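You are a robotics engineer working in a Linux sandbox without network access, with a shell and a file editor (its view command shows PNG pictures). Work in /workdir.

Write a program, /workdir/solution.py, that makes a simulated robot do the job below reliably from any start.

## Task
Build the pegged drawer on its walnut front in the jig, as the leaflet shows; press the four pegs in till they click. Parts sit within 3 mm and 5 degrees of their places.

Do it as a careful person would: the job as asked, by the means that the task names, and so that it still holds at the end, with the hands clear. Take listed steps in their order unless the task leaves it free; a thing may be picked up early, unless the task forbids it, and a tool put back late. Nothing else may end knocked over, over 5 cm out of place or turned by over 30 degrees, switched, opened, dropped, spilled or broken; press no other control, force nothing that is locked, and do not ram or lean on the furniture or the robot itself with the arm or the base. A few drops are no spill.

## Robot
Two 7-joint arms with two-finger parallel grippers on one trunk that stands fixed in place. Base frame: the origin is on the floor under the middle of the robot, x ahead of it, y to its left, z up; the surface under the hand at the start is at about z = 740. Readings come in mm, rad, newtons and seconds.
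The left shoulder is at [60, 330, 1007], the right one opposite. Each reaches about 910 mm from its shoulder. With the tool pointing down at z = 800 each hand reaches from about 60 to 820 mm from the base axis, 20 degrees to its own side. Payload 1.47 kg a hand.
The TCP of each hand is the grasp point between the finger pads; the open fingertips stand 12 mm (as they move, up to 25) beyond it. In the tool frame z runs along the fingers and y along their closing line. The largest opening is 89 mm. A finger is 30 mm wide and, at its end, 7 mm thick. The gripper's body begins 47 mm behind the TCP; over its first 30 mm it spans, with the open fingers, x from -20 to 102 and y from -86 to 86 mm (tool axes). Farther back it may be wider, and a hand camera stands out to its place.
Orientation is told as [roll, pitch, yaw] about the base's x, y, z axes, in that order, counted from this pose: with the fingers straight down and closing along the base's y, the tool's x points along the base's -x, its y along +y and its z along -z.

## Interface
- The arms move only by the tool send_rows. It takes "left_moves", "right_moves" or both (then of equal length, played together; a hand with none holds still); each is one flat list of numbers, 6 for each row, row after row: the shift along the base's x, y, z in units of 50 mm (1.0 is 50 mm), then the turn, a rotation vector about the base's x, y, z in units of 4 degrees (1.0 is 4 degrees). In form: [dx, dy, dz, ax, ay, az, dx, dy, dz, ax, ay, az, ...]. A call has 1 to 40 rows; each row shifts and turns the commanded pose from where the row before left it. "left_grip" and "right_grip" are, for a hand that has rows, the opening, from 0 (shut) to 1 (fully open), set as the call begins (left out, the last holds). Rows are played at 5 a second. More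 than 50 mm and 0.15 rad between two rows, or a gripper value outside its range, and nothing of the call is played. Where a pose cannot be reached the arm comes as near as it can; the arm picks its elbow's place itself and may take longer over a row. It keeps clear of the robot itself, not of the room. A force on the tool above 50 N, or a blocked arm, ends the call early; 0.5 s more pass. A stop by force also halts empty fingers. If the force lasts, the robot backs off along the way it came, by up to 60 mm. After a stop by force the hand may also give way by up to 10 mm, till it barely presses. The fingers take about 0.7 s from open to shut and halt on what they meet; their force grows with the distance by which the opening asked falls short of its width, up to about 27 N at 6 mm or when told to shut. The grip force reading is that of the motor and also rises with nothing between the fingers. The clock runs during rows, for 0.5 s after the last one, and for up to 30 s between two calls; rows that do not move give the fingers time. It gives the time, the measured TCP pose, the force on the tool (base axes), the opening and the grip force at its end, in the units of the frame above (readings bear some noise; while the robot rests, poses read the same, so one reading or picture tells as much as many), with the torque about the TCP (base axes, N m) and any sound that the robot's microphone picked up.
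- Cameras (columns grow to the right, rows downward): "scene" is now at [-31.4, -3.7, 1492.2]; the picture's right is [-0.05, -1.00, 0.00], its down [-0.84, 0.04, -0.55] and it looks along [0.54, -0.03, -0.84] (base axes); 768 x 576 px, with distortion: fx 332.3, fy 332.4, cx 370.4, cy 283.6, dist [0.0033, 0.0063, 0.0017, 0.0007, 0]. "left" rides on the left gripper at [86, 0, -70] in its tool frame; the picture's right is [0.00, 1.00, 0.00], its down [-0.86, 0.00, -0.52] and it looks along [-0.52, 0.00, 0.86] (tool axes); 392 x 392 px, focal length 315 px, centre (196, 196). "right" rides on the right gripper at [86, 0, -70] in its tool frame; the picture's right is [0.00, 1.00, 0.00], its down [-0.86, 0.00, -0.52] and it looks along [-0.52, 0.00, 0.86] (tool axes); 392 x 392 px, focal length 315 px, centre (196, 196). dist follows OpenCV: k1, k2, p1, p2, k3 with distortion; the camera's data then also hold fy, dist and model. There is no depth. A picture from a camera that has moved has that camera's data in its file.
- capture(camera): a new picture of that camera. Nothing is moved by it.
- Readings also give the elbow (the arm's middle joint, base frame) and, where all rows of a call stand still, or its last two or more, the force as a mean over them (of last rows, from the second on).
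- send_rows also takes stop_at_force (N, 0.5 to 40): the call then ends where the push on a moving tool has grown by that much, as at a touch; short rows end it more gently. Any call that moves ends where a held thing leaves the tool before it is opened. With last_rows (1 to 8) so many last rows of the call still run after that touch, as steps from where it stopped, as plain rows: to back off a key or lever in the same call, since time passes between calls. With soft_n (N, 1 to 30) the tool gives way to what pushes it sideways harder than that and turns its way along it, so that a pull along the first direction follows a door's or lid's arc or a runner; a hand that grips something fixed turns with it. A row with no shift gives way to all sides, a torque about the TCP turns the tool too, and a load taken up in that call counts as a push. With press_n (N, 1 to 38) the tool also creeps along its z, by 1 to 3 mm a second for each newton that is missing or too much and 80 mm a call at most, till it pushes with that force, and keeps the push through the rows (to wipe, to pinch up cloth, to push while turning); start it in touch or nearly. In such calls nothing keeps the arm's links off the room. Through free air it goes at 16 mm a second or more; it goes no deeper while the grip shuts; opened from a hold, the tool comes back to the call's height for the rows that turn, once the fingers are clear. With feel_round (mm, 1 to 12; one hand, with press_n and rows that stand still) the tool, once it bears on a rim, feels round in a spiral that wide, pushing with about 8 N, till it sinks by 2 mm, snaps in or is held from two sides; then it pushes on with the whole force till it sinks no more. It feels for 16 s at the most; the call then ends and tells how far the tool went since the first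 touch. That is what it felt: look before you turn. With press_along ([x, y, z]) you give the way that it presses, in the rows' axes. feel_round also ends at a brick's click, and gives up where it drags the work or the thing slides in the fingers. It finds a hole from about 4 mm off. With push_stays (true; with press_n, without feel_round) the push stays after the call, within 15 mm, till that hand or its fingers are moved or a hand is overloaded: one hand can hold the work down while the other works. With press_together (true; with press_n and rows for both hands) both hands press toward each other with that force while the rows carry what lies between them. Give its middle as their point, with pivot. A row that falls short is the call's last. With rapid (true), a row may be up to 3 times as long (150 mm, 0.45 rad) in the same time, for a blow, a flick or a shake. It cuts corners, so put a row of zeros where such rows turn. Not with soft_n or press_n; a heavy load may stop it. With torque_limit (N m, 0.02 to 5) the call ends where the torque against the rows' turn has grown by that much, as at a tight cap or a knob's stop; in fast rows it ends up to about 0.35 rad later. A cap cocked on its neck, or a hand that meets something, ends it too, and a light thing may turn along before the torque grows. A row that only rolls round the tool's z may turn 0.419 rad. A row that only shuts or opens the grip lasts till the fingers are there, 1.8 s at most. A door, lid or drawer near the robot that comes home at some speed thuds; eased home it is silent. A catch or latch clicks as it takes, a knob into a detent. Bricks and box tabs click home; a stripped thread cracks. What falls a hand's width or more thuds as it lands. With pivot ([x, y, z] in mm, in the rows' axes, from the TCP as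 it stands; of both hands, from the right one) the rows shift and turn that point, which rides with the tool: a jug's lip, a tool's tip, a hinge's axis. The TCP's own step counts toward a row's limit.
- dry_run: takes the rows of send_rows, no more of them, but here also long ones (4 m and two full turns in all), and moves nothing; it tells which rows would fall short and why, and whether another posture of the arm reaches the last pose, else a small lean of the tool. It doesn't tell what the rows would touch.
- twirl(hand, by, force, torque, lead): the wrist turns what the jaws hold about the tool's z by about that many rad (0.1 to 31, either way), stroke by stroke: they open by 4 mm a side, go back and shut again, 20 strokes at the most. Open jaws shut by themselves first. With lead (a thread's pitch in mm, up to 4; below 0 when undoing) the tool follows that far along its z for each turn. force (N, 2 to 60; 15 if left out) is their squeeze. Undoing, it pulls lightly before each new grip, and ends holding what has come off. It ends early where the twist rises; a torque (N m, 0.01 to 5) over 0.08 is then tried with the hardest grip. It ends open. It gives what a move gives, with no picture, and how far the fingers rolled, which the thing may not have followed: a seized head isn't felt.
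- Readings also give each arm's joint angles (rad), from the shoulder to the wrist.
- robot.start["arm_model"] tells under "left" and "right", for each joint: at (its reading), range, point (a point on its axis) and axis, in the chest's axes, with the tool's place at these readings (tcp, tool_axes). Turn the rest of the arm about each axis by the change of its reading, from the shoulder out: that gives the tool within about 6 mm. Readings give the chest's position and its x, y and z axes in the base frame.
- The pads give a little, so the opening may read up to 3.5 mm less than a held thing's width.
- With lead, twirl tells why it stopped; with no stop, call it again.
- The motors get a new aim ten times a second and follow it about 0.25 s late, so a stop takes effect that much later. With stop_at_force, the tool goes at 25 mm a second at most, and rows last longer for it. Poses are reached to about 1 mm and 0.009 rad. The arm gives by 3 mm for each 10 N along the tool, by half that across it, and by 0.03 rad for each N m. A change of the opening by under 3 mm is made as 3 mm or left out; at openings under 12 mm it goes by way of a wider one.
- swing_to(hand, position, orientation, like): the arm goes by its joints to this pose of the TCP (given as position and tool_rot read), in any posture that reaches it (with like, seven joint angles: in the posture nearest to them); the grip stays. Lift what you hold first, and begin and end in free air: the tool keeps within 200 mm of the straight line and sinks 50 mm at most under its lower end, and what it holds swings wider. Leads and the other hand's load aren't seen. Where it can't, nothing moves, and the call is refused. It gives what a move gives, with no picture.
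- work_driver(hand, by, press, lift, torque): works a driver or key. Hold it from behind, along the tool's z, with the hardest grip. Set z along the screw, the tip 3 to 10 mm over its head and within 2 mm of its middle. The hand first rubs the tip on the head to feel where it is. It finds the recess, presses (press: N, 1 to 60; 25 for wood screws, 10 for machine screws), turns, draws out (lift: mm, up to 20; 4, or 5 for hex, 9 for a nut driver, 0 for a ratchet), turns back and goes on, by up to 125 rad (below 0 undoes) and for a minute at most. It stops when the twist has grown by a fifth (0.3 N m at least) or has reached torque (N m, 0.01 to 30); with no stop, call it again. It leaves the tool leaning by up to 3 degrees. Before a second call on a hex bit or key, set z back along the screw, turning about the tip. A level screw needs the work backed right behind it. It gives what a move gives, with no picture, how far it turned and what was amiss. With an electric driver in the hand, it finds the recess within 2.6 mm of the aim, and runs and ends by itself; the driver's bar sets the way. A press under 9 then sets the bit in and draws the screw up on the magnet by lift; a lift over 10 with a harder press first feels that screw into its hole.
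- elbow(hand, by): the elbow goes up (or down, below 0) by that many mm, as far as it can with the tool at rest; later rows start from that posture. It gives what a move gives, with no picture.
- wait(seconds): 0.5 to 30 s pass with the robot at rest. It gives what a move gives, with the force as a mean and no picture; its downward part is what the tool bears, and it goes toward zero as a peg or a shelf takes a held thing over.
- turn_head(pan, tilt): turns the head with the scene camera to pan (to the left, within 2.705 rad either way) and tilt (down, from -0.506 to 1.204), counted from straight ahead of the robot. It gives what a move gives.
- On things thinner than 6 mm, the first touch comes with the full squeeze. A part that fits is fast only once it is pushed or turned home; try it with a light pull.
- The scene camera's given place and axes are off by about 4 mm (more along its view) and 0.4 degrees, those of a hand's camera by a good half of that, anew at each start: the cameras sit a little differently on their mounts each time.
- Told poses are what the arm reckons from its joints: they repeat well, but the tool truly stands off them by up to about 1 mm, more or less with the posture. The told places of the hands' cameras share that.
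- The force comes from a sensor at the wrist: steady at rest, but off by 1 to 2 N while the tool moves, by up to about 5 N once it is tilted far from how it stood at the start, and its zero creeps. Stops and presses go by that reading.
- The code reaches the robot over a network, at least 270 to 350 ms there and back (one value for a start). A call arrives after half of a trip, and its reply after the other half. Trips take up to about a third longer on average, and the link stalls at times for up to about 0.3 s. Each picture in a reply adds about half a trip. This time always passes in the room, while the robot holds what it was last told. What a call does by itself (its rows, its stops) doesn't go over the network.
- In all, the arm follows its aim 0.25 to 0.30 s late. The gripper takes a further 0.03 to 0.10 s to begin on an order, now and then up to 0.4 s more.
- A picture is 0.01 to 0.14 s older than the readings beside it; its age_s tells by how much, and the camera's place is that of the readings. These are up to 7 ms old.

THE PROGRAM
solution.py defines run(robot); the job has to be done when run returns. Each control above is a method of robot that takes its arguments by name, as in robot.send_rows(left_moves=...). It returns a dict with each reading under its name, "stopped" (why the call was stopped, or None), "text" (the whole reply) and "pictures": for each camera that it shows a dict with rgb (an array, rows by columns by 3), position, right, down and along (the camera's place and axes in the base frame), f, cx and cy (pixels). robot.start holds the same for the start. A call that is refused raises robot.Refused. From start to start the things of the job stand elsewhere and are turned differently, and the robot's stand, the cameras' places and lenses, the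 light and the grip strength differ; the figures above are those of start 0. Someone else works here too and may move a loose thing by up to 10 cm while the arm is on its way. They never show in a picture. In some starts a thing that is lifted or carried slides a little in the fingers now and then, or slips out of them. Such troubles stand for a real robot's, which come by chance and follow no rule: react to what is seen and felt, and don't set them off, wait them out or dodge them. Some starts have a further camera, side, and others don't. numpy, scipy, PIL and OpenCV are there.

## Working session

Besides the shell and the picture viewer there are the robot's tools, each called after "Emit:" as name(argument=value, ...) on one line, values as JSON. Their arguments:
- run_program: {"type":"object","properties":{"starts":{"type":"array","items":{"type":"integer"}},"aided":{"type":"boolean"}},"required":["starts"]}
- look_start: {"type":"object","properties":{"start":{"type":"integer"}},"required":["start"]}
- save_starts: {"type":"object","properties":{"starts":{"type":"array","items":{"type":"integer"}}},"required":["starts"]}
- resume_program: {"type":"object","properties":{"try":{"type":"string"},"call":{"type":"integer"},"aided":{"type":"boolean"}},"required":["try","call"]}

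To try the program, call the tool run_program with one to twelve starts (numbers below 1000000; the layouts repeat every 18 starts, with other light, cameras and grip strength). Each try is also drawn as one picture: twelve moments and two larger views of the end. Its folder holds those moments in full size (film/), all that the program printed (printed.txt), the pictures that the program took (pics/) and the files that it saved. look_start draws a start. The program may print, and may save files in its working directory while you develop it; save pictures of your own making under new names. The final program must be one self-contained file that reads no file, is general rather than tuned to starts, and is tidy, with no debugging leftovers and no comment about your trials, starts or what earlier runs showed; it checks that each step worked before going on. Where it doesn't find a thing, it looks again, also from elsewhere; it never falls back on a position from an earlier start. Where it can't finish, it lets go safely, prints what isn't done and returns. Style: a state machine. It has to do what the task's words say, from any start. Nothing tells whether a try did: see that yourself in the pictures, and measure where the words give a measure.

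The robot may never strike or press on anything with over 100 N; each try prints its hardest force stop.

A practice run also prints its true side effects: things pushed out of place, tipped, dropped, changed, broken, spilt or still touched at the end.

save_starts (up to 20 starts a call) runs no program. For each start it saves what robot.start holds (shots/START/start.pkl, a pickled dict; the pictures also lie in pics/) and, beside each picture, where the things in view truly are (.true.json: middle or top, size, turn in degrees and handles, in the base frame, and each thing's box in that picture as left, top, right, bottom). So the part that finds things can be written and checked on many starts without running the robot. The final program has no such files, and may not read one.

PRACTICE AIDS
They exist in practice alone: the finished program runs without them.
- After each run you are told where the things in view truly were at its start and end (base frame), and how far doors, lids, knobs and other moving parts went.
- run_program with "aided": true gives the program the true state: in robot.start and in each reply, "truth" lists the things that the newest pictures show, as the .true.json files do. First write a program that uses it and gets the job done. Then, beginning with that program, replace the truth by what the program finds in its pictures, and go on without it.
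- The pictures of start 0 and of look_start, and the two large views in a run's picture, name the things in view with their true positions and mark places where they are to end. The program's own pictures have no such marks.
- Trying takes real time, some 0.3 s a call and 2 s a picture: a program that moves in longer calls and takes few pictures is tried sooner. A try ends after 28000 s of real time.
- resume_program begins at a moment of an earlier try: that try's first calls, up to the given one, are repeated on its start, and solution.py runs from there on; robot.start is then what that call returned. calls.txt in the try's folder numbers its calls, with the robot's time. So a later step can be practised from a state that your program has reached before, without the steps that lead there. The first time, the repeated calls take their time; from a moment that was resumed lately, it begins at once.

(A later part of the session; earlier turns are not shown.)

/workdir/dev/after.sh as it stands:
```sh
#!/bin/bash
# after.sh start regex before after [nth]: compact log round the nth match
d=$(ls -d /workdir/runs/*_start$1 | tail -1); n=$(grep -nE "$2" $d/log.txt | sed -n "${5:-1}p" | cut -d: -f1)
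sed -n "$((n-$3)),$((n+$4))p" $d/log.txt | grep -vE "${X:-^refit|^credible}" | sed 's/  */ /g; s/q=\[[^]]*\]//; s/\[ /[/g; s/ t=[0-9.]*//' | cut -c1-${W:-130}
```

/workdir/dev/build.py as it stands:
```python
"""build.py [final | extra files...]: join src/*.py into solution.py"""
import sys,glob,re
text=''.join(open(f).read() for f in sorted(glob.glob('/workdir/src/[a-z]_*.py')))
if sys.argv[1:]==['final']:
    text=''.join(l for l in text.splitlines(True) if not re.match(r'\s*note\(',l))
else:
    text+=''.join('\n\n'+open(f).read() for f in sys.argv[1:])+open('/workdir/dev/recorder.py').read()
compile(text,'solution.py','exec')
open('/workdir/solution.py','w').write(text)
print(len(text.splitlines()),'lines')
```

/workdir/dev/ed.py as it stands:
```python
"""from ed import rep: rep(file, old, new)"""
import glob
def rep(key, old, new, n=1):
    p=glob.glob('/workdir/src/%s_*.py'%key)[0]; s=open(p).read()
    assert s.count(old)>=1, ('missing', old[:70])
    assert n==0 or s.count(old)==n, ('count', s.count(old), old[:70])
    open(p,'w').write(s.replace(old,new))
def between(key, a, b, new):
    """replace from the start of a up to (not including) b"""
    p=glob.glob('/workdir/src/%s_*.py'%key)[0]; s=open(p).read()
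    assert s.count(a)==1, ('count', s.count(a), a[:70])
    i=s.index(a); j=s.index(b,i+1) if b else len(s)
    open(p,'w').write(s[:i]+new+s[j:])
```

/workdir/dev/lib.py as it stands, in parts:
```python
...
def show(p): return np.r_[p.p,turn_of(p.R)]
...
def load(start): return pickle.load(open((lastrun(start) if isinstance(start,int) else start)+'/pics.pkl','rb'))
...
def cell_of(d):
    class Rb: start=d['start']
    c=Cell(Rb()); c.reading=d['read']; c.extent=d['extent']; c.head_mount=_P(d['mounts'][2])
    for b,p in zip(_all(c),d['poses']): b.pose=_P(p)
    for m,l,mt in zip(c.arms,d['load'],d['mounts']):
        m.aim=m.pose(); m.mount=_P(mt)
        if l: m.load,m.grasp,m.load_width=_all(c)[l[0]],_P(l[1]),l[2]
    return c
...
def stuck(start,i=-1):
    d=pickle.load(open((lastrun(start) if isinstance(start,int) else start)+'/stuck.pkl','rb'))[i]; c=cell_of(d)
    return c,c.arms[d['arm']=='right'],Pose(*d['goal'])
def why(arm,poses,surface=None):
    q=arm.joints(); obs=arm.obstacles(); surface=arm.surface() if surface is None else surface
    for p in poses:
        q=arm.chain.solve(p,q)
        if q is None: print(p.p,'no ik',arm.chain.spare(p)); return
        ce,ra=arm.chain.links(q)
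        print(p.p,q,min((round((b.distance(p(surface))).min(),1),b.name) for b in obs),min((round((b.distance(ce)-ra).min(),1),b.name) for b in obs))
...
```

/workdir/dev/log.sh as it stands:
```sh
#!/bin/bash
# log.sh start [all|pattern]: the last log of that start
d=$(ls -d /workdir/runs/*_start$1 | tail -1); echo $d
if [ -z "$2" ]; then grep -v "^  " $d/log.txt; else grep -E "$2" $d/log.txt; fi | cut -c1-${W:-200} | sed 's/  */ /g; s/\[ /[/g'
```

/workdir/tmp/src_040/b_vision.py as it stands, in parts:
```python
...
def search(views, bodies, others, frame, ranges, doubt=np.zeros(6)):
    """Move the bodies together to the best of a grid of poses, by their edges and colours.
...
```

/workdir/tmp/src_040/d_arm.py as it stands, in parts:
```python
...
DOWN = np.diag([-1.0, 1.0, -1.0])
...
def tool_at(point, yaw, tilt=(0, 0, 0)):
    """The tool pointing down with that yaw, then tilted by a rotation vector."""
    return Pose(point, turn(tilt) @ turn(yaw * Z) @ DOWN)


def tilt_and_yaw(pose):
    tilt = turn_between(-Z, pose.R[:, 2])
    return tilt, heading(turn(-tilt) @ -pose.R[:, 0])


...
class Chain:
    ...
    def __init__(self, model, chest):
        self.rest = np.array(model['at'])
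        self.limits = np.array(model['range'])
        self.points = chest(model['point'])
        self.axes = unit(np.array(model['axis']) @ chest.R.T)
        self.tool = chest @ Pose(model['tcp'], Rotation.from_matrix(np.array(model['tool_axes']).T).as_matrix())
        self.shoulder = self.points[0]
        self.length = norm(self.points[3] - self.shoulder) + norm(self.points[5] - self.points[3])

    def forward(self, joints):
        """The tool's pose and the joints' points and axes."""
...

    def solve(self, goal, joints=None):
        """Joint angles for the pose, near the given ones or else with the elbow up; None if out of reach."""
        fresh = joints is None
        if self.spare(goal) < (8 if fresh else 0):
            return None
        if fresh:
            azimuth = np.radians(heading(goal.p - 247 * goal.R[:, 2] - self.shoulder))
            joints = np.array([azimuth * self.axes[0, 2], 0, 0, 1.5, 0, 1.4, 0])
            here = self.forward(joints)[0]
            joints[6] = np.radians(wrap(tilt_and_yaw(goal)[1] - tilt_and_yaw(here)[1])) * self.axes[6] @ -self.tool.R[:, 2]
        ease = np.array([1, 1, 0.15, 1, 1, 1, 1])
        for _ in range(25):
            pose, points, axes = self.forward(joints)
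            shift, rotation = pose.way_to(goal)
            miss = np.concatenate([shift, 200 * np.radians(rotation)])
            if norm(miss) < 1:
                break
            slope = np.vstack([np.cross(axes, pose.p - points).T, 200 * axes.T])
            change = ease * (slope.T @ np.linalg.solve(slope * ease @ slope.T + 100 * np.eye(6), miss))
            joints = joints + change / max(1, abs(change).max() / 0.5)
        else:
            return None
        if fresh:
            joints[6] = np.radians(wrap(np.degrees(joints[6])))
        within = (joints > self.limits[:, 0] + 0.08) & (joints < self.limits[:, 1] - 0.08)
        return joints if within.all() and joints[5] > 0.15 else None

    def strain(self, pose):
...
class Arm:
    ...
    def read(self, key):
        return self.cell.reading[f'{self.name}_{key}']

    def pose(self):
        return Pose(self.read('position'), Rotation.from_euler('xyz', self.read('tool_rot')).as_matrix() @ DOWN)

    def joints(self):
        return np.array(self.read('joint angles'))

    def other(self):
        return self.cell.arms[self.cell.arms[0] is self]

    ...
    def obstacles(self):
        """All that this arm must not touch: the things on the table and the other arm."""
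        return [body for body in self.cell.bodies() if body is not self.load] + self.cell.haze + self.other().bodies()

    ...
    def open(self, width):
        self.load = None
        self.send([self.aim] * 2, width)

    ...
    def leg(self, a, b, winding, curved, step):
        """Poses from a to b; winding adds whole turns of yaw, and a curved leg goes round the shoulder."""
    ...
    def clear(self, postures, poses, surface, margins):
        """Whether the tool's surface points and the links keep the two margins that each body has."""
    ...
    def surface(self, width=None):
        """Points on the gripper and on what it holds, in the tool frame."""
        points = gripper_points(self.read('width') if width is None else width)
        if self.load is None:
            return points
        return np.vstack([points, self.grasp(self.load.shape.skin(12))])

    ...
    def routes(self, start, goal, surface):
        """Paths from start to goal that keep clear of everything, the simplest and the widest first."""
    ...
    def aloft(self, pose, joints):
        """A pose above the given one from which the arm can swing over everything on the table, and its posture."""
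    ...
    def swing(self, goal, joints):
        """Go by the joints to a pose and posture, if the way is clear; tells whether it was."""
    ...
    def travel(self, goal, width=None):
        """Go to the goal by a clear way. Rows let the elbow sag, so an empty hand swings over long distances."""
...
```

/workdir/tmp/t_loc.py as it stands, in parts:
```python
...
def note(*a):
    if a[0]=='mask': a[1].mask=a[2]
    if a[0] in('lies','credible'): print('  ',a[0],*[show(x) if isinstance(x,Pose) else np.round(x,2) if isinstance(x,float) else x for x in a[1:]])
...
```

View /workdir/runs/040_start123/film.png

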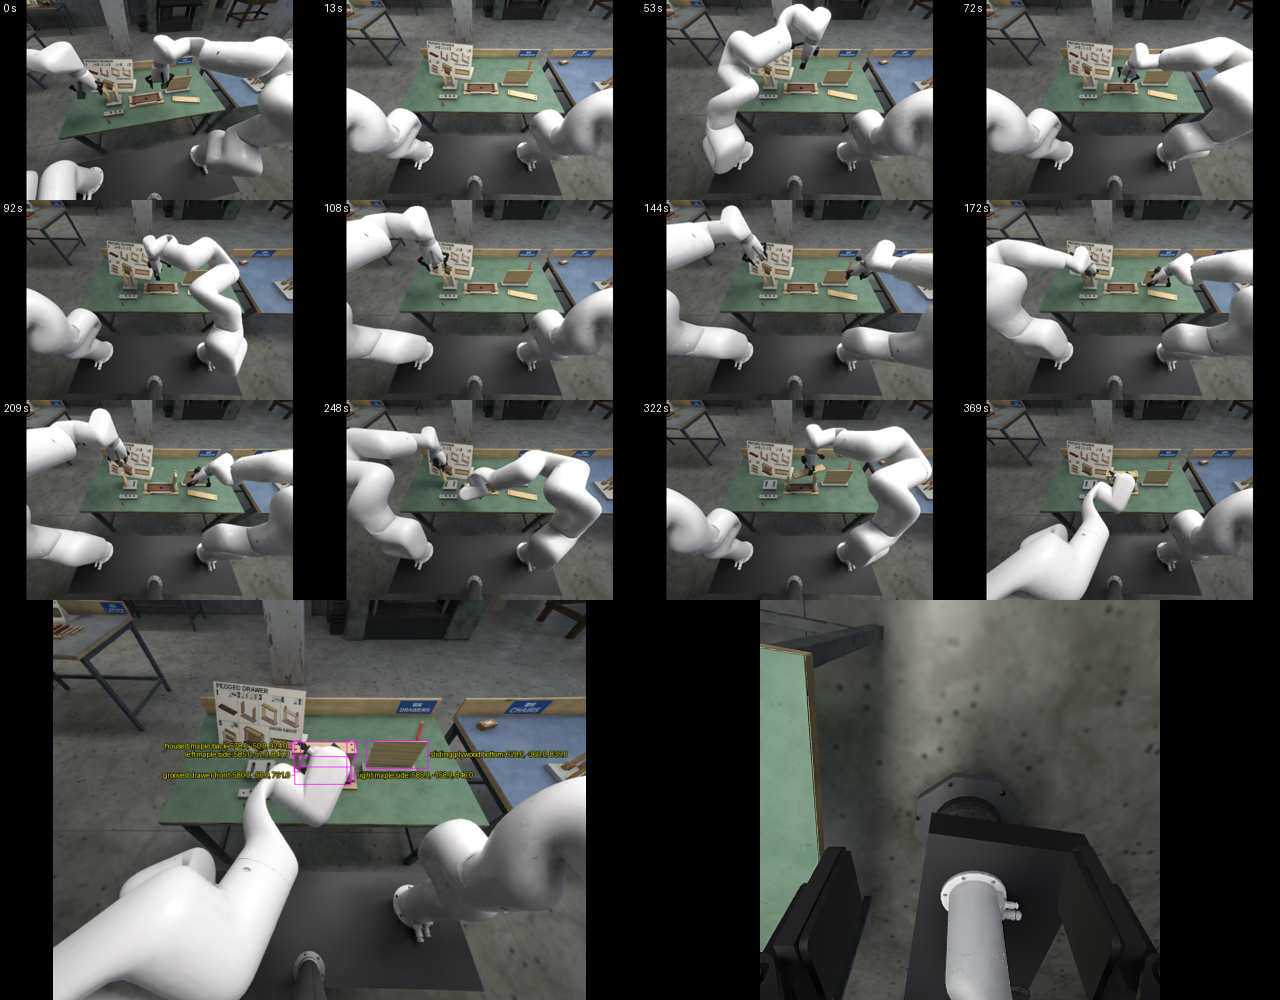

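```bash
cd /workdir; cat dev/lib.py; ls tmp/*.py
```

```text
import sys,pickle,glob,json,os
exec(''.join(open(f).read() for f in sorted(glob.glob('/workdir/src/[a-z]_*.py'))))
np.set_printoptions(precision=2,suppress=True,linewidth=170)
def tool_of(read,h): return Pose(read[h+'_position'],Rotation.from_euler('xyz',read[h+'_tool_rot']).as_matrix()@np.diag([-1.,1,-1]))
def mkview(d,mount=None):
    scr=[]
    for h in('left','right'):
        bx=gripper_boxes(d['read'][h+'_width'])
        scr+=[Body('g',Block(b),tool_of(d['read'],h)) for b in (bx[:-1] if h==d['cam'] else bx)]
    return View(d['pic'],mount,scr)
def draw(view,bodies,others=(),s=2,crop=None,gamma=0.75,flip=True):
    im=(255*(view.image[:,:,::-1]/255)**gamma).astype(np.uint8)
    im=cv2.resize(im,None,fx=s,fy=s,interpolation=cv2.INTER_CUBIC)
    for b in bodies:
        P,T=outline(view,b,list(bodies)+list(others))
        if not len(P): continue
        n,o,c=edge_offsets(view,P,T,1.5)
        for q,oo in zip(view.project(P),o):
            col=(255,0,0) if np.isnan(oo) else (0,255,0) if abs(oo)<0.5 else (0,0,255)
            cv2.circle(im,tuple(np.round(((q+0.5)*s-0.5)*16).astype(int)),10,col,-1,cv2.LINE_AA,4)
    if crop is not None:
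        c,h=crop; c=(view.project(c)*s).astype(int); im=cv2.getRectSubPix(im,(2*h,2*h),tuple(map(float,c)))
    return im[::-1,::-1].copy() if flip and view.size[0]==392 else im
def tile(ims,cols,out='/workdir/tmp/m.png'):
    H=max(i.shape[0] for i in ims);W=max(i.shape[1] for i in ims)
    ims=[cv2.copyMakeBorder(i,0,H-i.shape[0],0,W-i.shape[1],0) for i in ims]
    while len(ims)%cols: ims.append(ims[0]*0)
    cv2.imwrite(out,np.vstack([np.hstack(ims[i:i+cols]) for i in range(0,len(ims),cols)]))
def show(p): return np.r_[p.p,turn_of(p.R)]
def edge_stats(views,body,others=(),minn=12):
    """mean offset of each straight edge, as mm along the two axes across it (least squares over the views)"""
    acc={}
    for view in views:
        P,T=outline(view,body,others)
        if not len(P): continue
        n,o,c=edge_offsets(view,P,T,2)
        L=body.pose.local(P); Tl=T@body.pose.R
        pull=np.stack([((view.project(P+0.5*a)-view.project(P-0.5*a))*n).sum(1) for a in body.pose.R.T],1)
        for l,t,oo,g in zip(L,Tl,o,pull):
            k=np.argmax(abs(t))
            if abs(t[k])<0.9999 or np.isnan(oo): continue
            key=('xyz'[k],)+tuple(float(round(l[j],1)) for j in range(3) if j!=k)
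            acc.setdefault(key,[]).append((np.delete(g,k),oo))
    for key,v in sorted(acc.items()):
        if len(v)<minn: continue
        A=np.array([a for a,_ in v]);b=np.array([a for _,a in v]); w=np.ones(len(b))
        for _ in range(4):
            x=np.linalg.solve(A.T*w@A+np.eye(2)*0.05*len(b),A.T*w@b); w=1/(1+((b-A@x)/0.4)**2)
        print(key,len(v),x,'rms %.2f'%np.median(abs(b-A@x)))
def note(*a):
    if a[0]=='mask': a[1].mask=a[2]
SH={'front':FRONT,'left side':SIDES[1],'right side':SIDES[-1],'back':BACK,'bottom':BOTTOM,'peg':PEG,'side stand':SIDE_STAND,'bottom stand':BOTTOM_STAND,'rack':RACK,'leaflet':LEAFLET}
def lastrun(start): return sorted(glob.glob('/workdir/runs/*_start%d'%start))[-1]
def load(start): return pickle.load(open((lastrun(start) if isinstance(start,int) else start)+'/pics.pkl','rb'))
def _all(c): return [c.front, c.side_stand, c.bottom_stand, c.rack, c.leaflet, *c.parts()]
def _P(x): return x and Pose(*x)
def cell_of(d):
    class Rb: start=d['start']
    c=Cell(Rb()); c.reading=d['read']; c.extent=d['extent']; c.head_mount=_P(d['mounts'][2])
    for b,p in zip(_all(c),d['poses']): b.pose=_P(p)
    for m,l,mt in zip(c.arms,d['load'],d['mounts']):
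        m.aim=m.pose(); m.mount=_P(mt)
        if l: m.load,m.grasp,m.load_width=_all(c)[l[0]],_P(l[1]),l[2]
    return c
def view_of(d,c=None):
    c=c or cell_of(d)
    if d['cam']=='scene': return View(d['pic'],c.head_mount,[b for a in c.arms for b in a.bodies()])
    a=c.arms[d['cam']=='right']; v=View(d['pic'],a.mount,a.hull()[:-1]+a.other().bodies())
    if d.get('slack') is not None: v.place(v.told,d['slack'])
    return v
def stuck(start,i=-1):
    d=pickle.load(open((lastrun(start) if isinstance(start,int) else start)+'/stuck.pkl','rb'))[i]; c=cell_of(d)
    return c,c.arms[d['arm']=='right'],Pose(*d['goal'])
def why(arm,poses,surface=None):
    q=arm.joints(); obs=arm.obstacles(); surface=arm.surface() if surface is None else surface
    for p in poses:
        q=arm.chain.solve(p,q)
        if q is None: print(p.p,'no ik',arm.chain.spare(p)); return
        ce,ra=arm.chain.links(q)
        print(p.p,q,min((round((b.distance(p(surface))).min(),1),b.name) for b in obs),min((round((b.distance(ce)-ra).min(),1),b.name) for b in obs))
def cmap(v):
    m=colour_maps(v); pal={'mat':(0,120,0),'grey':(200,200,200),'maple':(0,220,255),'walnut':(0,60,190),'red':(255,0,255)}
    return np.uint8(sum(m[k][...,None]*np.array(c) for k,c in pal.items()).clip(0,255))
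def pairs(P,kind=None):
    """indices (holder, watcher) of the in-hand measurements, with a flag for the first of a part"""
    out=[]; last=None
    for i,d in enumerate(P):
        if d['cam']=='scene': continue
        l=d['load'][d['cam']=='right']
        if l and (kind is None or kind(l[0])):
            w=i+1 if i+1<len(P) and P[i+1]['cam']!=d['cam'] and abs(P[i+1]['read']['clock']-d['read']['clock'])<0.01 else None
            out.append((i,w,l[0]!=last)); last=l[0]
    return out
tmp/a.py
tmp/e.py
tmp/e1.py
tmp/e2.py
tmp/e3.py
tmp/m.py
tmp/t1.py
tmp/t2.py
tmp/t3.py
tmp/t4.py
tmp/t5.py
tmp/t6.py
tmp/t_a.py
tmp/t_blob.py
tmp/t_cm.py
tmp/t_col.py
tmp/t_cov.py
tmp/t_ex.py
tmp/t_flip.py
tmp/t_h2.py
tmp/t_hull.py
tmp/t_lin.py
tmp/t_lin2.py
tmp/t_lin3.py
tmp/t_loc.py
tmp/t_m2.py
tmp/t_mc.py
tmp/t_meas.py
tmp/t_pc.py
tmp/t_plan.py
tmp/t_prof.py
tmp/t_sat.py
tmp/t_sh.py
tmp/t_st.py
tmp/t_st2.py
tmp/t_tip.py
tmp/t_tone.py
tmp/t_w.py
tmp/t_watch.py
```

```bash
cd /workdir; cat > tmp/t_stuck.py <<'E'
exec(open('/workdir/dev/lib.py').read())
c,arm,goal=stuck(123,0)
p=arm.pose(); print('pose',show(p),tilt_and_yaw(p),arm.joints(),'limits',arm.chain.limits.T)
print('goal',show(goal),tilt_and_yaw(goal),arm.chain.solve(goal),arm.chain.solve(goal,arm.joints()))
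print('solve here',arm.chain.solve(p,arm.joints()),arm.chain.solve(p))
why(arm,[p]+arm.leg(p,goal,0,False,40))
E
OMP_NUM_THREADS=1 python3 tmp/t_stuck.py; W=220 dev/log.sh 123 'send l|swing l' | tail -6
```

```text
pose [ 411.9   -33.3  1024.3    47.05  128.41   19.66] (array([  0.23, -44.79,   0.  ]), np.float64(-40.24393395536957)) [-0.5  -0.9   1.3   2.31  0.47  0.6   3.05] limits [[-3.05 -2.02 -3.05 -0.05 -3.05 -1.66 -3.05]
 [ 3.05  2.06  3.05  3.16  3.05  3.11  3.05]]
goal [ 411.9   -33.3  1070.     82.64  129.1    22.32] (array([  0.15, -30.  ,   0.  ]), np.float64(-65.24393395536957)) None [-0.48 -0.59  1.19  2.06  0.23  0.92  2.66]
solve here None [ 1.   -0.16  0.02  2.26 -0.94  0.83 -2.24]
[ 411.9  -33.3 1024.3] no ik 275.9828816201116
 send l t=279.1 p=[583.9 57.9 1070.1] tilt=[-0.2 -0.7] yaw=179.8 F=[0.0, -0.1, -0.1] w=35.1 q=[0.4 0.4 0.1 1.2 -0. 1.5 0.5] 
 swing l t=282.9 p=[406.6 20.6 1174.4] tilt=[-26.1 -14.9] yaw=40.0 F=[-0.3, -0.5, 0.4] w=35.1 q=[0.7 -0.4 -0. 2. 0.2 1. -1.9] 
 send l t=284.9 p=[407.7 20.2 1175.2] tilt=[-26. -15.] yaw=40.1 F=[-0.2, -0.5, 0.3] w=88.9 q=[0.7 -0.4 -0. 2. 0.2 1. -1.9] 
 swing l t=290.0 p=[149.4 710.3 1107.2] tilt=[-0.2 0. ] yaw=-99.9 F=[-0.2, -0.1, 0.2] w=88.9 q=[-1.3 -0.3 -0. 1.9 -0. 1.5 0.1] 
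 send l t=335.1 p=[412. -33.4 1024.1] tilt=[0.3 -44.8] yaw=-40.1 F=[-0.3, -0.1, 0.4] w=88.9 q=[-0.5 -1. 1.3 2.3 0.6 0.6 2.9] 
 swing l t=336.4 p=[411.9 -33.4 1024.3] tilt=[0.2 -44.8] yaw=-40.2 F=[-0.2, -0.2, 0.0] w=88.9 q=[-0.5 -0.9 1.3 2.3 0.5 0.6 3. ] elbow 129 
```

```bash
cd /workdir; cat > tmp/e.py <<'E'
import sys; sys.path.insert(0,'/workdir/dev')
from ed import *
rep('d',"""        self.limits = np.array(model['range'])
""","""        self.limits = np.array(model['range'])
        self.limits[5, 0] = 0.07    # the wrist stays bent the same way
""")
rep('d','''    def solve(self, goal, joints=None):
        """Joint angles for the pose, near the given ones or else with the elbow up; None if out of reach."""
        fresh = joints is None
''','''    def leeway(self, joints):
        return np.minimum(joints - self.limits[:, 0], self.limits[:, 1] - joints)

    def solve(self, goal, joints=None):
        """Joint angles for the pose, near the given ones or else with the elbow up; None if out of reach."""
        fresh = joints is None
        leeway = 0.08 if fresh else np.minimum(0.08, self.leeway(joints) - 0.02)
''')
rep('d',"""        within = (joints > self.limits[:, 0] + 0.08) & (joints < self.limits[:, 1] - 0.08)
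        return joints if within.all() and joints[5] > 0.15 else None
""","""        return joints if (self.leeway(joints) > leeway).all() else None
""")
E
python3 tmp/e.py; cat >> tmp/t_stuck.py <<'E'
import time; t=time.time()
r=next(arm.routes(arm.aim,goal,arm.surface()),None); print(r and len(r),time.time()-t)
E
OMP_NUM_THREADS=1 python3 tmp/t_stuck.py; grep -c stuck runs/040_*/log.txt; grep -h elbow runs/04*/log.txt runs/03[5-9]*/log.txt | sed 's/  */ /g' | cut -c1-170 | tail -30
```

```text
pose [ 411.9   -33.3  1024.3    47.05  128.41   19.66] (array([  0.23, -44.79,   0.  ]), np.float64(-40.24393395536957)) [-0.5  -0.9   1.3   2.31  0.47  0.6   3.05] limits [[-3.05 -2.02 -3.05 -0.05 -3.05  0.07 -3.05]
 [ 3.05  2.06  3.05  3.16  3.05  3.11  3.05]]
goal [ 411.9   -33.3  1070.     82.64  129.1    22.32] (array([  0.15, -30.  ,   0.  ]), np.float64(-65.24393395536957)) None [-0.48 -0.59  1.19  2.06  0.23  0.92  2.66]
solve here [-0.5  -0.9   1.3   2.31  0.47  0.6   3.05] [ 1.   -0.16  0.02  2.26 -0.94  0.83 -2.24]
[ 411.9  -33.3 1024.3] [-0.5  -0.9   1.3   2.31  0.47  0.6   3.05] (np.float64(150.0), 'back') (np.float64(150.9), 'arm base')
[ 411.9   -33.3  1026.04] [-0.5  -0.89  1.3   2.3   0.46  0.61  3.03] (np.float64(150.9), 'back') (np.float64(152.6), 'arm base')
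[ 411.9   -33.3  1030.99] [-0.5  -0.86  1.28  2.28  0.44  0.64  2.98] (np.float64(153.6), 'back') (np.float64(157.2), 'arm base')
[ 411.9   -33.3  1038.41] [-0.49 -0.82  1.25  2.24  0.41  0.69  2.91] (np.float64(157.7), 'back') (np.float64(164.2), 'arm base')
[ 411.9   -33.3  1047.15] [-0.5  -0.77  1.23  2.19  0.38  0.76  2.82] (np.float64(162.6), 'back') (np.float64(172.8), 'arm base')
[ 411.9   -33.3  1055.89] [-0.5  -0.72  1.22  2.14  0.34  0.82  2.74] (np.float64(167.6), 'back') (np.float64(181.6), 'arm base')
[ 411.9   -33.3  1063.31] [-0.5  -0.67  1.2   2.1   0.32  0.88  2.67] (np.float64(171.9), 'back') (np.float64(187.3), 'arm base')
[ 411.9   -33.3  1068.26] [-0.51 -0.64  1.2   2.07  0.3   0.92  2.63] (np.float64(174.8), 'back') (np.float64(190.9), 'arm base')
[ 411.9  -33.3 1070. ] [-0.51 -0.63  1.2   2.06  0.29  0.93  2.61] (np.float64(175.9), 'back') (np.float64(192.2), 'arm base')
8 0.028932809829711914
runs/040_start112/log.txt:0
runs/040_start113/log.txt:0
runs/040_start114/log.txt:0
runs/040_start115/log.txt:0
runs/040_start116/log.txt:0
runs/040_start117/log.txt:0
runs/040_start118/log.txt:0
runs/040_start119/log.txt:0
runs/040_start120/log.txt:0
runs/040_start121/log.txt:0
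runs/040_start122/log.txt:0
runs/040_start123/log.txt:16
 swing l t=54.0 p=[459.5 -66.4 926.5] tilt=[12.9 -7.5] yaw=-100.2 F=[0.0, -0.4, 0.0] w=88.7 q=[ 1.3 0.5 -0.5 1.6 -0. 1.2 2.2] elbow 8 
 swing l t=350.1 p=[ 306.5 -50.1 1019.7] tilt=[ -0.3 -44.9] yaw=0.2 F=[0.9, -0.1, 0.5] w=88.7 q=[ 0.5 -0.3 0.7 2.4 -0.7 0.9 -1.5] elbow 143 
 swing l t=350.6 p=[ 257.7 -0.2 1020.2] tilt=[ -0.1 -45. ] yaw=-0.2 F=[-0.1, 0.3, -0.5] w=88.8 q=[ 0.9 -0.5 0.4 2.5 -0.7 1. -1.5] elbow 208 
 swing l t=945.9 p=[ 444.6 128.5 1010.3] tilt=[-34.2 -0.4] yaw=-90.3 F=[-0.3, 0.2, 0.5] w=12.9 q=[-0.4 -0.3 0.6 2.3 0.8 1.2 1.3] elbow 18 
 swing l t=53.5 p=[487.4 -58.2 926. ] tilt=[15. -0.3] yaw=-100.3 F=[0.2, 0.1, 0.1] w=88.9 q=[ 1.2 0.6 -0.5 1.4 0.1 1.4 2.1] elbow 9 
 swing r t=92.0 p=[574.9 -81.2 927.4] tilt=[-15. 0.2] yaw=79.8 F=[-0.4, -0.8, 0.1] w=88.8 q=[ 0.9 0.5 -0.5 1.5 0. 1.3 2.2] elbow 10 
 swing l t=355.9 p=[ 260. 34.6 1090.8] tilt=[-15. -26.] yaw=19.9 F=[0.0, -0.2, -1.2] w=88.8 q=[ 0.9 -0.8 0.2 2.5 -0.1 1. -1.7] elbow 81 
 swing l t=334.7 p=[ 260.1 34.1 1089.8] tilt=[-15. -25.8] yaw=20.1 F=[-0.5, -0.3, -0.7] w=88.8 q=[ 0.9 -0.8 0.2 2.5 -0.1 1. -1.7] elbow 80 
 swing r t=539.0 p=[ 273.4 11.3 1031.3] tilt=[ 22.8 -39.2] yaw=-40.2 F=[-0.4, -0.2, -0.3] w=88.8 q=[ 0.9 -0.7 0.3 2.7 -0.5 0.5 -0.9] elbow 247 
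 swing l t=51.8 p=[467.3 -61.1 926.5] tilt=[12.9 -7.3] yaw=-100.1 F=[0.1, -0.1, 0.1] w=88.8 q=[ 1.3 0.5 -0.6 1.6 -0. 1.2 2.2] elbow 8 
 swing r t=95.8 p=[575. -81.3 926.6] tilt=[-15. -0.3] yaw=80.2 F=[-0.2, -0.3, 0.5] w=88.9 q=[ 0.9 0.5 -0.5 1.5 -0. 1.3 2.2] elbow 10 
 swing l t=223.8 p=[ 150.7 710.3 1106.4] tilt=[-0.2 -0. ] yaw=-99.9 F=[0.6, 0.3, 0.2] w=88.9 q=[-0.6 -0.3 -0.6 1.9 -0.2 1.5 0.2] elbow 232 
 swing l t=53.6 p=[ 543.8 -186.2 924.2] tilt=[ -0. -15.3] yaw=-120.2 F=[0.1, 0.0, -0.4] w=88.7 q=[ 1.1 0.8 -0.4 1.1 0.1 1.1 1.9] elbow 20 
 swing r t=91.5 p=[ 575.5 -141.9 915.9] tilt=[-30.1 0.3] yaw=80.0 F=[-0.3, -0.2, -0.1] w=88.7 q=[ 0.9 0.6 -0.4 1.5 -0.2 1.4 2.3] elbow 10 
 swing r t=92.7 p=[513.3 113.8 925.6] tilt=[-12.9 -7.4] yaw=99.9 F=[-0.4, 0.0, 0.0] w=88.8 q=[ 1.1 0.7 -0.4 1.2 0. 1.3 2.2] elbow 18 
 swing r t=92.9 p=[435.1 68.2 926.4] tilt=[-15.4 0.2] yaw=100.0 F=[0.3, 0.0, 0.4] w=88.9 q=[ 1.2 0.5 -0.4 1.5 0. 1.4 2.2] elbow 6 
 swing r t=469.7 p=[ 274.5 9.4 1032.9] tilt=[ 22.5 -39.4] yaw=-40.1 F=[0.2, -0.4, 0.3] w=88.9 q=[ 0.7 -0.7 0.4 2.8 -0.4 0.4 -1. ] elbow 243 
 swing l t=52.6 p=[467.4 -61.4 927. ] tilt=[13.2 -7.3] yaw=-99.8 F=[-0.2, -0.1, 0.1] w=88.8 q=[ 1.3 0.5 -0.5 1.6 -0. 1.2 2.2] elbow 9 
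 swing r t=153.5 p=[ 421.5 -267. 914.7] tilt=[ 26. -14.7] yaw=60.3 F=[-0.1, 0.4, -0.5] w=88.8 q=[ 0.4 -0.5 -0.4 2.7 0.5 0.6 1.7] elbow 12 
 swing r t=95.7 p=[575. -81.9 926. ] tilt=[-15.3 -0.3] yaw=80.3 F=[-0.2, -0.1, 0.1] w=88.9 q=[ 0.9 0.5 -0.5 1.5 -0. 1.3 2.2] elbow 10 
 swing l t=514.1 p=[ 484.9 -196.7 952.8] tilt=[ -0.1 -72.2] yaw=119.7 F=[1.0, 0.0, -0.2] w=88.9 q=[-1.7 -0.6 2.8 1.7 -1.5 0.9 1.1] elbow 130 
 swing l t=54.2 p=[ 544.4 -185.4 924. ] tilt=[ 0. -15.3] yaw=-120.2 F=[0.0, 0.2, -0.2] w=88.7 q=[ 1.1 0.8 -0.4 1.1 0.1 1.1 1.8] elbow 21 
 swing r t=91.7 p=[ 575.8 -141.7 916.6] tilt=[-30.2 0. ] yaw=79.9 F=[-0.3, -0.1, 0.0] w=88.7 q=[ 0.9 0.6 -0.5 1.5 -0.2 1.4 2.3] elbow 10 
 swing l t=343.8 p=[ 258.3 34.1 1089.7] tilt=[-15.2 -25.9] yaw=20.1 F=[-0.7, -0.1, 0.3] w=88.8 q=[ 0.8 -0.8 0.2 2.5 -0.1 1. -1.7] elbow 82 
 swing l t=942.1 p=[329.7 317.1 825.9] tilt=[30.1 0.2] yaw=90.0 F=[-0.9, -0.8, 0.2] w=25.6 q=[-0.2 -0.3 0.6 2.8 -0.4 0.8 -0.9] elbow 7 
 swing r t=94.7 p=[513.6 113.7 924.1] tilt=[-12.9 -7.5] yaw=99.7 F=[0.2, -0.7, -0.2] w=88.8 q=[ 1.1 0.7 -0.4 1.2 0. 1.3 2.2] elbow 19 
 swing r t=414.0 p=[513.1 113.5 925.6] tilt=[-12.8 -7.1] yaw=100.0 F=[-0.1, -0.1, -0.3] w=88.8 q=[ 1.1 0.7 -0.4 1.2 0. 1.4 2.2] elbow 18 
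 swing r t=462.8 p=[ 693.9 -43. 1021.6] tilt=[ -0.1 -30.2] yaw=179.8 F=[-0.3, 0.2, -0.7] w=88.8 q=[-2.3 -0.5 2.7 1.5 -0.1 0.7 0.5] elbow 27 
 swing r t=769.8 p=[ 150.5 -709.9 1106.7] tilt=[ 0.2 -0.2] yaw=100.4 F=[0.2, -0.4, -0.2] w=88.8 q=[-0.7 -0.3 -0.5 1.9 -0.2 1.5 0.2] elbow 36 
 swing l t=424.8 p=[ 385.2 -196.2 954.4] tilt=[ 0. -72.2] yaw=100.0 F=[0.0, 0.5, -0.3] w=88.8 q=[-1.4 -0.5 2.7 1.9 -1.3 1. 0.8] elbow 61 
```

```bash
cd /workdir; X='^refit|^credible|^fitted' W=190 dev/after.sh 123 'elbow 129' 22 4; python3 - <<'E'
import glob,re
import numpy as np
# far moves by rows with empty hand, and large sags
for f in sorted(glob.glob('/workdir/runs/04*/log.txt')+glob.glob('/workdir/runs/03[5-7]*/log.txt')):
    L=open(f).read().splitlines()
    e=[int(l.split('elbow')[1]) for l in L if 'elbow' in l and int(l.split('elbow')[1])>50]
    nw=[l for l in L if l.startswith('no watcher')]
    if e or nw: print(f.split('/')[-2],e,[x[11:60] for x in nw])
E
```

```text
 pic 32 left
 pic 33 right
in place left side [276] [0.81 0.17 -0.23 0.17 0.01 -0.04]
plan back right 4.67 [0. 0. 7.2 127.28 -127.28 0. ]
 send l p=[583.9 57.9 1070.1] tilt=[-0.2 -0.7] yaw=179.8 F=[0.0, -0.1, -0.1] w=35.1  
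 swing l p=[406.6 20.6 1174.4] tilt=[-26.1 -14.9] yaw=40.0 F=[-0.3, -0.5, 0.4] w=35.1  
 send l p=[407.7 20.2 1175.2] tilt=[-26. -15.] yaw=40.1 F=[-0.2, -0.5, 0.3] w=88.9  
 send r p=[483.5 46.3 862.5] tilt=[-0.5 -45. ] yaw=60.0 F=[-0.2, -0.6, -0.8] w=88.9  
makes way left
 swing l p=[149.4 710.3 1107.2] tilt=[-0.2 0. ] yaw=-99.9 F=[-0.2, -0.1, 0.2] w=88.9  
 send r p=[508.1 -407.3 807. ] tilt=[0.3 -0.1] yaw=-104.0 F=[-0.3, -0.4, -1.1] w=76.0  
 pic 34 right
 send r p=[508.7 -410. 806.1] tilt=[0.3 -0.2] yaw=-104.0 F=[-0.1, -0.7, -1.3] w=76.0  
 send r p=[508.6 -409.6 761. ] tilt=[0.3 -0.2] yaw=-104.0 F=[-0.2, -0.7, -1.2] w=76.0  
 send r p=[508.5 -409.8 761.9] tilt=[0.3 -0.2] yaw=-104.0 F=[-0.4, -0.6, 1.1] w=57.7  
 send r p=[508.4 -409.3 791.8] tilt=[0.8 -0.2] yaw=-104.0 F=[-0.4, -0.5, -2.7] w=57.7  
 send r p=[575.6 -50.6 978.8] tilt=[-2.2 -0. ] yaw=90.0 F=[-0.2, -0.7, -2.5] w=57.7  
 send l p=[412. -33.4 1024.1] tilt=[0.3 -44.8] yaw=-40.1 F=[-0.3, -0.1, 0.4] w=88.9  
 swing l p=[411.9 -33.4 1024.3] tilt=[0.2 -44.8] yaw=-40.2 F=[-0.2, -0.2, 0.0] w=88.9  elbow 129 
 pic 35 right
 pic 36 left
measure back [576.04 -52.09 971.85 -1.83 0.09 -0.03] 2 in hand moved [0.04 -2.05 0.88 0.41 0.09 -0.04]
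035_start25 [60] []
035_start26 [127] []
035_start5 [60] []
035_start6 [104] []
036_start101 [163] []
036_start102 [140] []
036_start106 [143] []
036_start107 [208] []
036_start111 [81] []
037_start101 [80] []
037_start103 [247] ['the right hand has no clear way']
040_start113 [59, 80] []
040_start114 [245, 107] []
040_start116 [128, 136] []
040_start117 [61] []
040_start119 [83] []
040_start121 [107] []
040_start123 [129] []
```

```bash
cd /workdir; cat > tmp/t_sw.py <<'E'
exec(open('/workdir/dev/lib.py').read())
import re
def parse(l):
    g=lambda k: np.array(re.search(k+r'=\[([^]]*)\]',l).group(1).split(),float)
    return g('p'),np.append(g('tilt'),0),float(re.search(r'yaw=(\S+)',l).group(1)),g('q'),float(re.search(r'w=(\S+)',l).group(1))
def events():
  for f in sorted(glob.glob('/workdir/runs/040*/log.txt')+glob.glob('/workdir/runs/03[67]*/log.txt')):
    L=open(f).read().splitlines(); P=None
    for i,l in enumerate(L):
        if 'elbow' in l and int(l.split('elbow')[1])>50:
            P=P or load(os.path.dirname(f)); h=l.split()[1]
            prev=[x for x in L[:i] if re.match(r'  (send|swing) '+h,x)]
            pi=[int(x.split()[1]) for x in L[i:] if x.startswith('  pic')][0]
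            d=P[pi]; c=cell_of(d); arm=c.arms[h=='r']; c.reading=dict(c.reading)
            for a,hh in ((arm,h),(arm.other(),'lr'[h=='l'])):
                pv=[x for x in L[:i] if re.match(r'  (send|swing) '+hh,x)]
                p,t,y,q,w=parse(pv[-2 if a is arm else -1]); pose=tool_at(p,y,t); q2=a.chain.solve(pose,q)
                c.reading.update({a.name+'_position':p,a.name+'_tool_rot':Rotation.from_matrix(pose.R@DOWN).as_euler('xyz'),a.name+'_joint angles':q if q2 is None else q2,a.name+'_width':w}); a.aim=pose
            p,t,y,q,w=parse(l)
            yield f.split('/')[-2],prev[-2].split()[0],c,arm,tool_at(p,y,t)
def blockers(arm,q):
    ps=np.linspace(arm.joints(),q,30); poses=[arm.chain.forward(x)[0] for x in ps]
    return sorted({b.name for b in arm.obstacles() if not arm.clear(ps,poses,arm.surface(),{b:(15,0)})})
if __name__=='__main__':
  for name,kind,c,arm,goal in events():
    j=arm.chain.solve(goal)
    if j is None: print(name,'no ik'); continue
    a,q=arm.aloft(goal,j)
    print(name,kind,arm.name,arm.pose().p,'->',goal.p,'aloft',a.p,'load',bool(arm.load),bool(arm.other().load),blockers(arm,q),np.round(arm.joints(),1),np.round(q,1))
E
OMP_NUM_THREADS=1 timeout 500 python3 tmp/t_sw.py
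```

```text
036_start101 send left [ 444.   -15.7 1069.9] -> [ 150.1  710.1 1106.9] aloft [ 150.1  710.1 1106.9] load False False [] [ 0.9  0.3 -0.1  1.3 -0.2  1.7  2.2] [-1.3 -0.3 -0.   1.9  0.   1.5  0.1]
036_start102 swing left [ 149.2  710.2 1106.9] -> [ 308.2  -50.9 1021.4] aloft [ 308.2   19.1 1070. ] load False True [] [-1.3 -0.3 -0.   1.9 -0.   1.5  0.1] [ 1.2 -0.5 -0.   2.3 -0.5  1.1 -1.8]
036_start106 swing left [ 150.   709.9 1106.5] -> [ 306.5  -50.1 1019.7] aloft [ 306.5   19.9 1070. ] load False True [] [-1.3 -0.3 -0.   1.9  0.   1.5  0.1] [ 1.2 -0.5 -0.   2.3 -0.5  1.1 -1.8]
036_start107 swing left [ 149.6  710.  1107.3] -> [ 257.7   -0.2 1020.2] aloft [ 257.7   -0.2 1070. ] load False True ['right'] [-1.3 -0.3 -0.   1.9 -0.   1.5  0.1] [ 1.4 -0.5 -0.   2.3 -0.6  1.2 -2.1]
036_start111 swing left [ 149.3  709.8 1106.8] -> [ 260.    34.6 1090.8] aloft [ 260.    34.6 1090.8] load False True [] [-1.3 -0.3 -0.   1.9  0.   1.5  0.1] [ 1.1 -0.8  0.   2.5 -0.3  1.  -1.5]
037_start101 swing left [ 149.6  710.7 1107.1] -> [ 260.1   34.1 1089.8] aloft [ 260.1   34.1 1089.8] load False True ['right'] [-1.3 -0.3 -0.   1.9  0.   1.5  0.1] [ 1.1 -0.8  0.   2.5 -0.3  1.  -1.5]
037_start103 swing right [ 149.5 -710.6 1107.5] -> [ 273.4   11.3 1031.3] aloft [ 273.4   11.3 1070. ] load False True ['left'] [-1.3 -0.3 -0.   1.9  0.   1.5  0.1] [ 1.3 -0.6 -0.1  2.4 -0.5  0.9 -1.9]
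040_start113 swing left [ 150.7  709.9 1107.3] -> [ 383.2 -194.5  954.5] aloft [ 383.2  -54.5 1070. ] load False True ['right'] [-1.3 -0.3 -0.   1.9 -0.   1.5  0.1] [ 1.1 -0.1 -0.   2.  -0.5  1.  -0.1]
040_start113 swing left [ 149.5  709.8 1107.3] -> [ 413.5 -195.7  955.8] aloft [ 413.5  -55.7 1070. ] load False True ['right'] [-1.3 -0.3 -0.   1.9  0.   1.5  0.1] [ 1.  -0.1 -0.   2.  -0.5  1.   1.2]
040_start114 swing right [ 149.7 -709.9 1107. ] -> [ 273.1    9.  1031.6] aloft [ 273.1    9.  1070. ] load False True ['left'] [-1.3 -0.3 -0.   1.9 -0.   1.5  0.1] [ 1.3 -0.6 -0.1  2.4 -0.5  0.9 -1.9]
040_start114 send right [358.3 -10.1 986.1] -> [ 151.4 -710.4 1107.1] aloft [ 151.4 -710.4 1107.1] load False False ['back', 'peg', 'right side'] [ 1.1  0.   0.2  2.2 -1.   1.4 -0.7] [-1.3 -0.3  0.   1.9 -0.   1.5  0.1]
040_start116 swing left [ 149.3  709.9 1106.7] -> [ 307.8    0.6 1019.7] aloft [ 307.8   70.6 1070. ] load False True [] [-1.3 -0.3 -0.   1.9  0.   1.5  0.1] [ 1.1 -0.7 -0.   2.4 -0.5  1.1 -1.9]
040_start116 swing left [ 149.7  709.9 1107.2] -> [295.1  50.2 842.7] aloft [ 295.1   50.2 1070. ] load False False [] [-1.3 -0.3 -0.   1.9  0.   1.5  0.1] [ 1.  -0.2  0.   1.9 -0.1  1.6  2.4]
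040_start117 send right [407.9 -58.4 988.6] -> [ 149.8 -709.6 1106.3] aloft [ 149.8 -709.6 1106.3] load False False ['back', 'peg'] [ 0.9 -0.1  0.2  2.3 -1.1  1.3 -0.8] [-1.3 -0.3  0.   1.9 -0.   1.5  0.1]
040_start119 swing left [ 149.5  710.5 1106.8] -> [ 257.4   34.2 1089.4] aloft [ 257.4   34.2 1089.4] load False True [] [-1.3 -0.3 -0.   1.9 -0.   1.5  0.1] [ 1.1 -0.8  0.   2.5 -0.3  1.  -1.5]
040_start121 send right [357.9  -7.2 989.7] -> [ 150.1 -709.9 1107.8] aloft [ 150.1 -709.9 1107.8] load False False ['back', 'peg', 'right side'] [ 1.1  0.   0.2  2.2 -1.   1.4 -0.7] [-1.3 -0.3  0.   1.9 -0.   1.5  0.1]
040_start123 swing left [ 149.4  710.3 1107.2] -> [ 411.9  -33.4 1024.3] aloft [ 411.9   36.6 1070. ] load False True [] [-1.3 -0.3 -0.   1.9  0.   1.5  0.1] [ 0.9 -0.3 -0.   2.2 -0.5  1.  -2.3]
```

```bash
cd /workdir; cat > tmp/e.py <<'E'
import sys; sys.path.insert(0,'/workdir/dev')
from ed import *
between('d',"    def swing(self, goal, joints):","    def travel(self, goal, width=None):",'''    def swing(self, goal, joints):
        """Go by the joints to a pose and posture, if need be with the arm drawn in half way; tells whether a way was clear."""
        start = self.joints()
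        for fold in (0, 0.3, 0.6):
            half = (start + joints) / 2 + fold * np.array([0, -1, 0, 0.5, 0, 0.5, 0])
            postures = np.vstack([np.linspace(start, half, 15), np.linspace(half, joints, 15)])
            if self.clear(postures, [self.chain.forward(q)[0] for q in postures], self.surface(), dict.fromkeys(self.obstacles(), (15, 0))):
                return (not fold and self.swing_to(goal, joints)
                        or self.swing_to(self.chain.forward(half)[0], half) and self.swing_to(goal, joints))
        return False

    def swing_to(self, goal, joints):
        """Tells whether the robot made the swing; it refuses wide ones."""
        try:
            self.cell.reading = self.cell.robot.swing_to(
                hand=self.name, position=goal.p.tolist(), like=joints.tolist(),
                orientation=Rotation.from_matrix(goal.R @ DOWN).as_euler('xyz').tolist())
        except self.cell.robot.Refused:
            note('refused', self.name, goal)
            return False
        self.aim = self.pose()
        note('swing', self, self.cell.reading['stopped'])
        return True

''')
E
cat dev/ed.py; python3 tmp/e.py; sed -n '/def swing(/,/def park/p' src/d_arm.py; cat > tmp/t_sw2.py <<'E'
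exec(open('/workdir/tmp/t_sw.py').read().split("if __name__")[0])
for name,kind,c,arm,goal in events():
    j=arm.chain.solve(goal); calls=[]
    arm.swing_to=lambda g,q: calls.append((g.p,np.round(q,1))) or len(calls)>1 or abs(q[0]-arm.joints()[0])<2
    print(name,arm.swing(*arm.aloft(goal,j)),calls[-2:-1])
E
OMP_NUM_THREADS=1 timeout 500 python3 tmp/t_sw2.py
```

```text
"""from ed import rep: rep(file, old, new)"""
import glob
def rep(key, old, new, n=1):
    p=glob.glob('/workdir/src/%s_*.py'%key)[0]; s=open(p).read()
    assert s.count(old)>=1, ('missing', old[:70])
    assert n==0 or s.count(old)==n, ('count', s.count(old), old[:70])
    open(p,'w').write(s.replace(old,new))
def between(key, a, b, new):
    """replace from the start of a up to (not including) b"""
    p=glob.glob('/workdir/src/%s_*.py'%key)[0]; s=open(p).read()
    assert s.count(a)==1, ('count', s.count(a), a[:70])
    i=s.index(a); j=s.index(b,i+1) if b else len(s)
    open(p,'w').write(s[:i]+new+s[j:])
    def swing(self, goal, joints):
        """Go by the joints to a pose and posture, if need be with the arm drawn in half way; tells whether a way was clear."""
        start = self.joints()
        for fold in (0, 0.3, 0.6):
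            half = (start + joints) / 2 + fold * np.array([0, -1, 0, 0.5, 0, 0.5, 0])
            postures = np.vstack([np.linspace(start, half, 15), np.linspace(half, joints, 15)])
            if self.clear(postures, [self.chain.forward(q)[0] for q in postures], self.surface(), dict.fromkeys(self.obstacles(), (15, 0))):
                return (not fold and self.swing_to(goal, joints)
                        or self.swing_to(self.chain.forward(half)[0], half) and self.swing_to(goal, joints))
        return False

    def swing_to(self, goal, joints):
        """Tells whether the robot made the swing; it refuses wide ones."""
        try:
            self.cell.reading = self.cell.robot.swing_to(
                hand=self.name, position=goal.p.tolist(), like=joints.tolist(),
                orientation=Rotation.from_matrix(goal.R @ DOWN).as_euler('xyz').tolist())
        except self.cell.robot.Refused:
            note('refused', self.name, goal)
            return False
        self.aim = self.pose()
        note('swing', self, self.cell.reading['stopped'])
        return True

    def travel(self, goal, width=None):
        """Go to the goal by a clear way. Rows let the elbow sag, so an empty hand swings over long distances."""
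        joints = self.chain.solve(goal)
        if joints is None:
            raise Trouble(f'the place is out of the {self.name} hand\'s reach')
        far = (abs(joints - self.joints()) > (0.45, 9, 0.45, 9, 1.2, 9, 2.2)).any() and not self.pose().near(goal, 100, 45)
        if far and self.load is None:
            if self.pose().p[2] < 1060:
                self.glide(self.aloft(self.pose(), self.joints())[0])
            if not self.swing(*self.aloft(goal, joints)) and self.other().make_way():
                self.swing(*self.aloft(goal, joints))
        if width is not None or not self.pose().near(goal, 2, 1):
            self.glide(goal, width)
        sag = self.chain.forward(joints)[1][3, 2] - self.chain.forward(self.joints())[1][3, 2]
        if sag > 6 and abs(self.joints()[2] - joints[2]) > 0.45:
            self.cell.reading = self.cell.robot.elbow(hand=self.name, by=float(sag))
            note('swing', self, 'elbow %.0f' % sag)
            self.arrive(goal)

    def park(self):
036_start101 True [(array([ 493.97,  469.5 , 1098.72]), array([-0.2,  0. , -0. ,  1.6, -0.1,  1.6,  1.1]))]
036_start102 True [(array([ 439.5 ,  425.56, 1083.99]), array([-0.1, -0.4, -0. ,  2.1, -0.3,  1.3, -0.9]))]
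036_start106 True [(array([ 438.93,  424.52, 1083.85]), array([-0.1, -0.4, -0. ,  2.1, -0.3,  1.3, -0.9]))]
036_start107 False []
036_start111 True [(array([ 424.48,  403.17, 1100.27]), array([-0.1, -0.5, -0. ,  2.2, -0.2,  1.2, -0.7]))]
037_start101 True [(array([ 337.7 ,  397.61, 1108.89]), array([-0.1, -0.8, -0. ,  2.4, -0.2,  1.4, -0.7]))]
037_start103 False []
040_start113 True [(array([ 304.5 ,  430.98, 1129.66]), array([-0.1, -0.8, -0. ,  2.3, -0.3,  1.6, -0. ]))]
040_start113 True [(array([ 311.21,  438.22, 1134.85]), array([-0.2, -0.8, -0. ,  2.3, -0.3,  1.6,  0.6]))]
040_start114 False []
040_start114 True [(array([ 350.09, -457.7 , 1074.61]), array([-0.1, -0.4,  0.1,  2.2, -0.5,  1.6, -0.3]))]
040_start116 True [(array([ 415.18,  434.13, 1087.01]), array([-0.1, -0.5, -0. ,  2.2, -0.3,  1.3, -0.9]))]
040_start116 True [(array([ 427.59,  416.41, 1086.74]), array([-0.2, -0.2, -0. ,  1.9, -0.1,  1.6,  1.2]))]
040_start117 True [(array([ 339.94, -488.93, 1074.61]), array([-0.2, -0.5,  0.1,  2.3, -0.5,  1.5, -0.4]))]
040_start119 True [(array([ 424.33,  402.01, 1099.76]), array([-0.1, -0.5, -0. ,  2.2, -0.2,  1.2, -0.7]))]
040_start121 True [(array([ 350.01, -457.43, 1076.51]), array([-0.1, -0.4,  0.1,  2.2, -0.5,  1.6, -0.3]))]
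040_start123 True [(array([ 458.62,  479.84, 1083.56]), array([-0.2, -0.3, -0. ,  2.1, -0.2,  1.2, -1.1]))]
```

```bash
cd /workdir; sed -i "1s/.*/DROPS = {'left side': 0.4, 'right side': 0.4, 'back': 0.5, 'peg': 0.7}/; 2s/.*/ONLY = [0, 1, 2, 3, 6]/; 3s/.*/FLIP = 0.0/" dev/x_drop.py; head -3 dev/x_drop.py; python3 dev/build.py dev/x_drop.py; cp -r src tmp/src_041
```

```text
DROPS = {'left side': 0.4, 'right side': 0.4, 'back': 0.5, 'peg': 0.7}
ONLY = [0, 1, 2, 3, 6]
FLIP = 0.0
2488 lines
```

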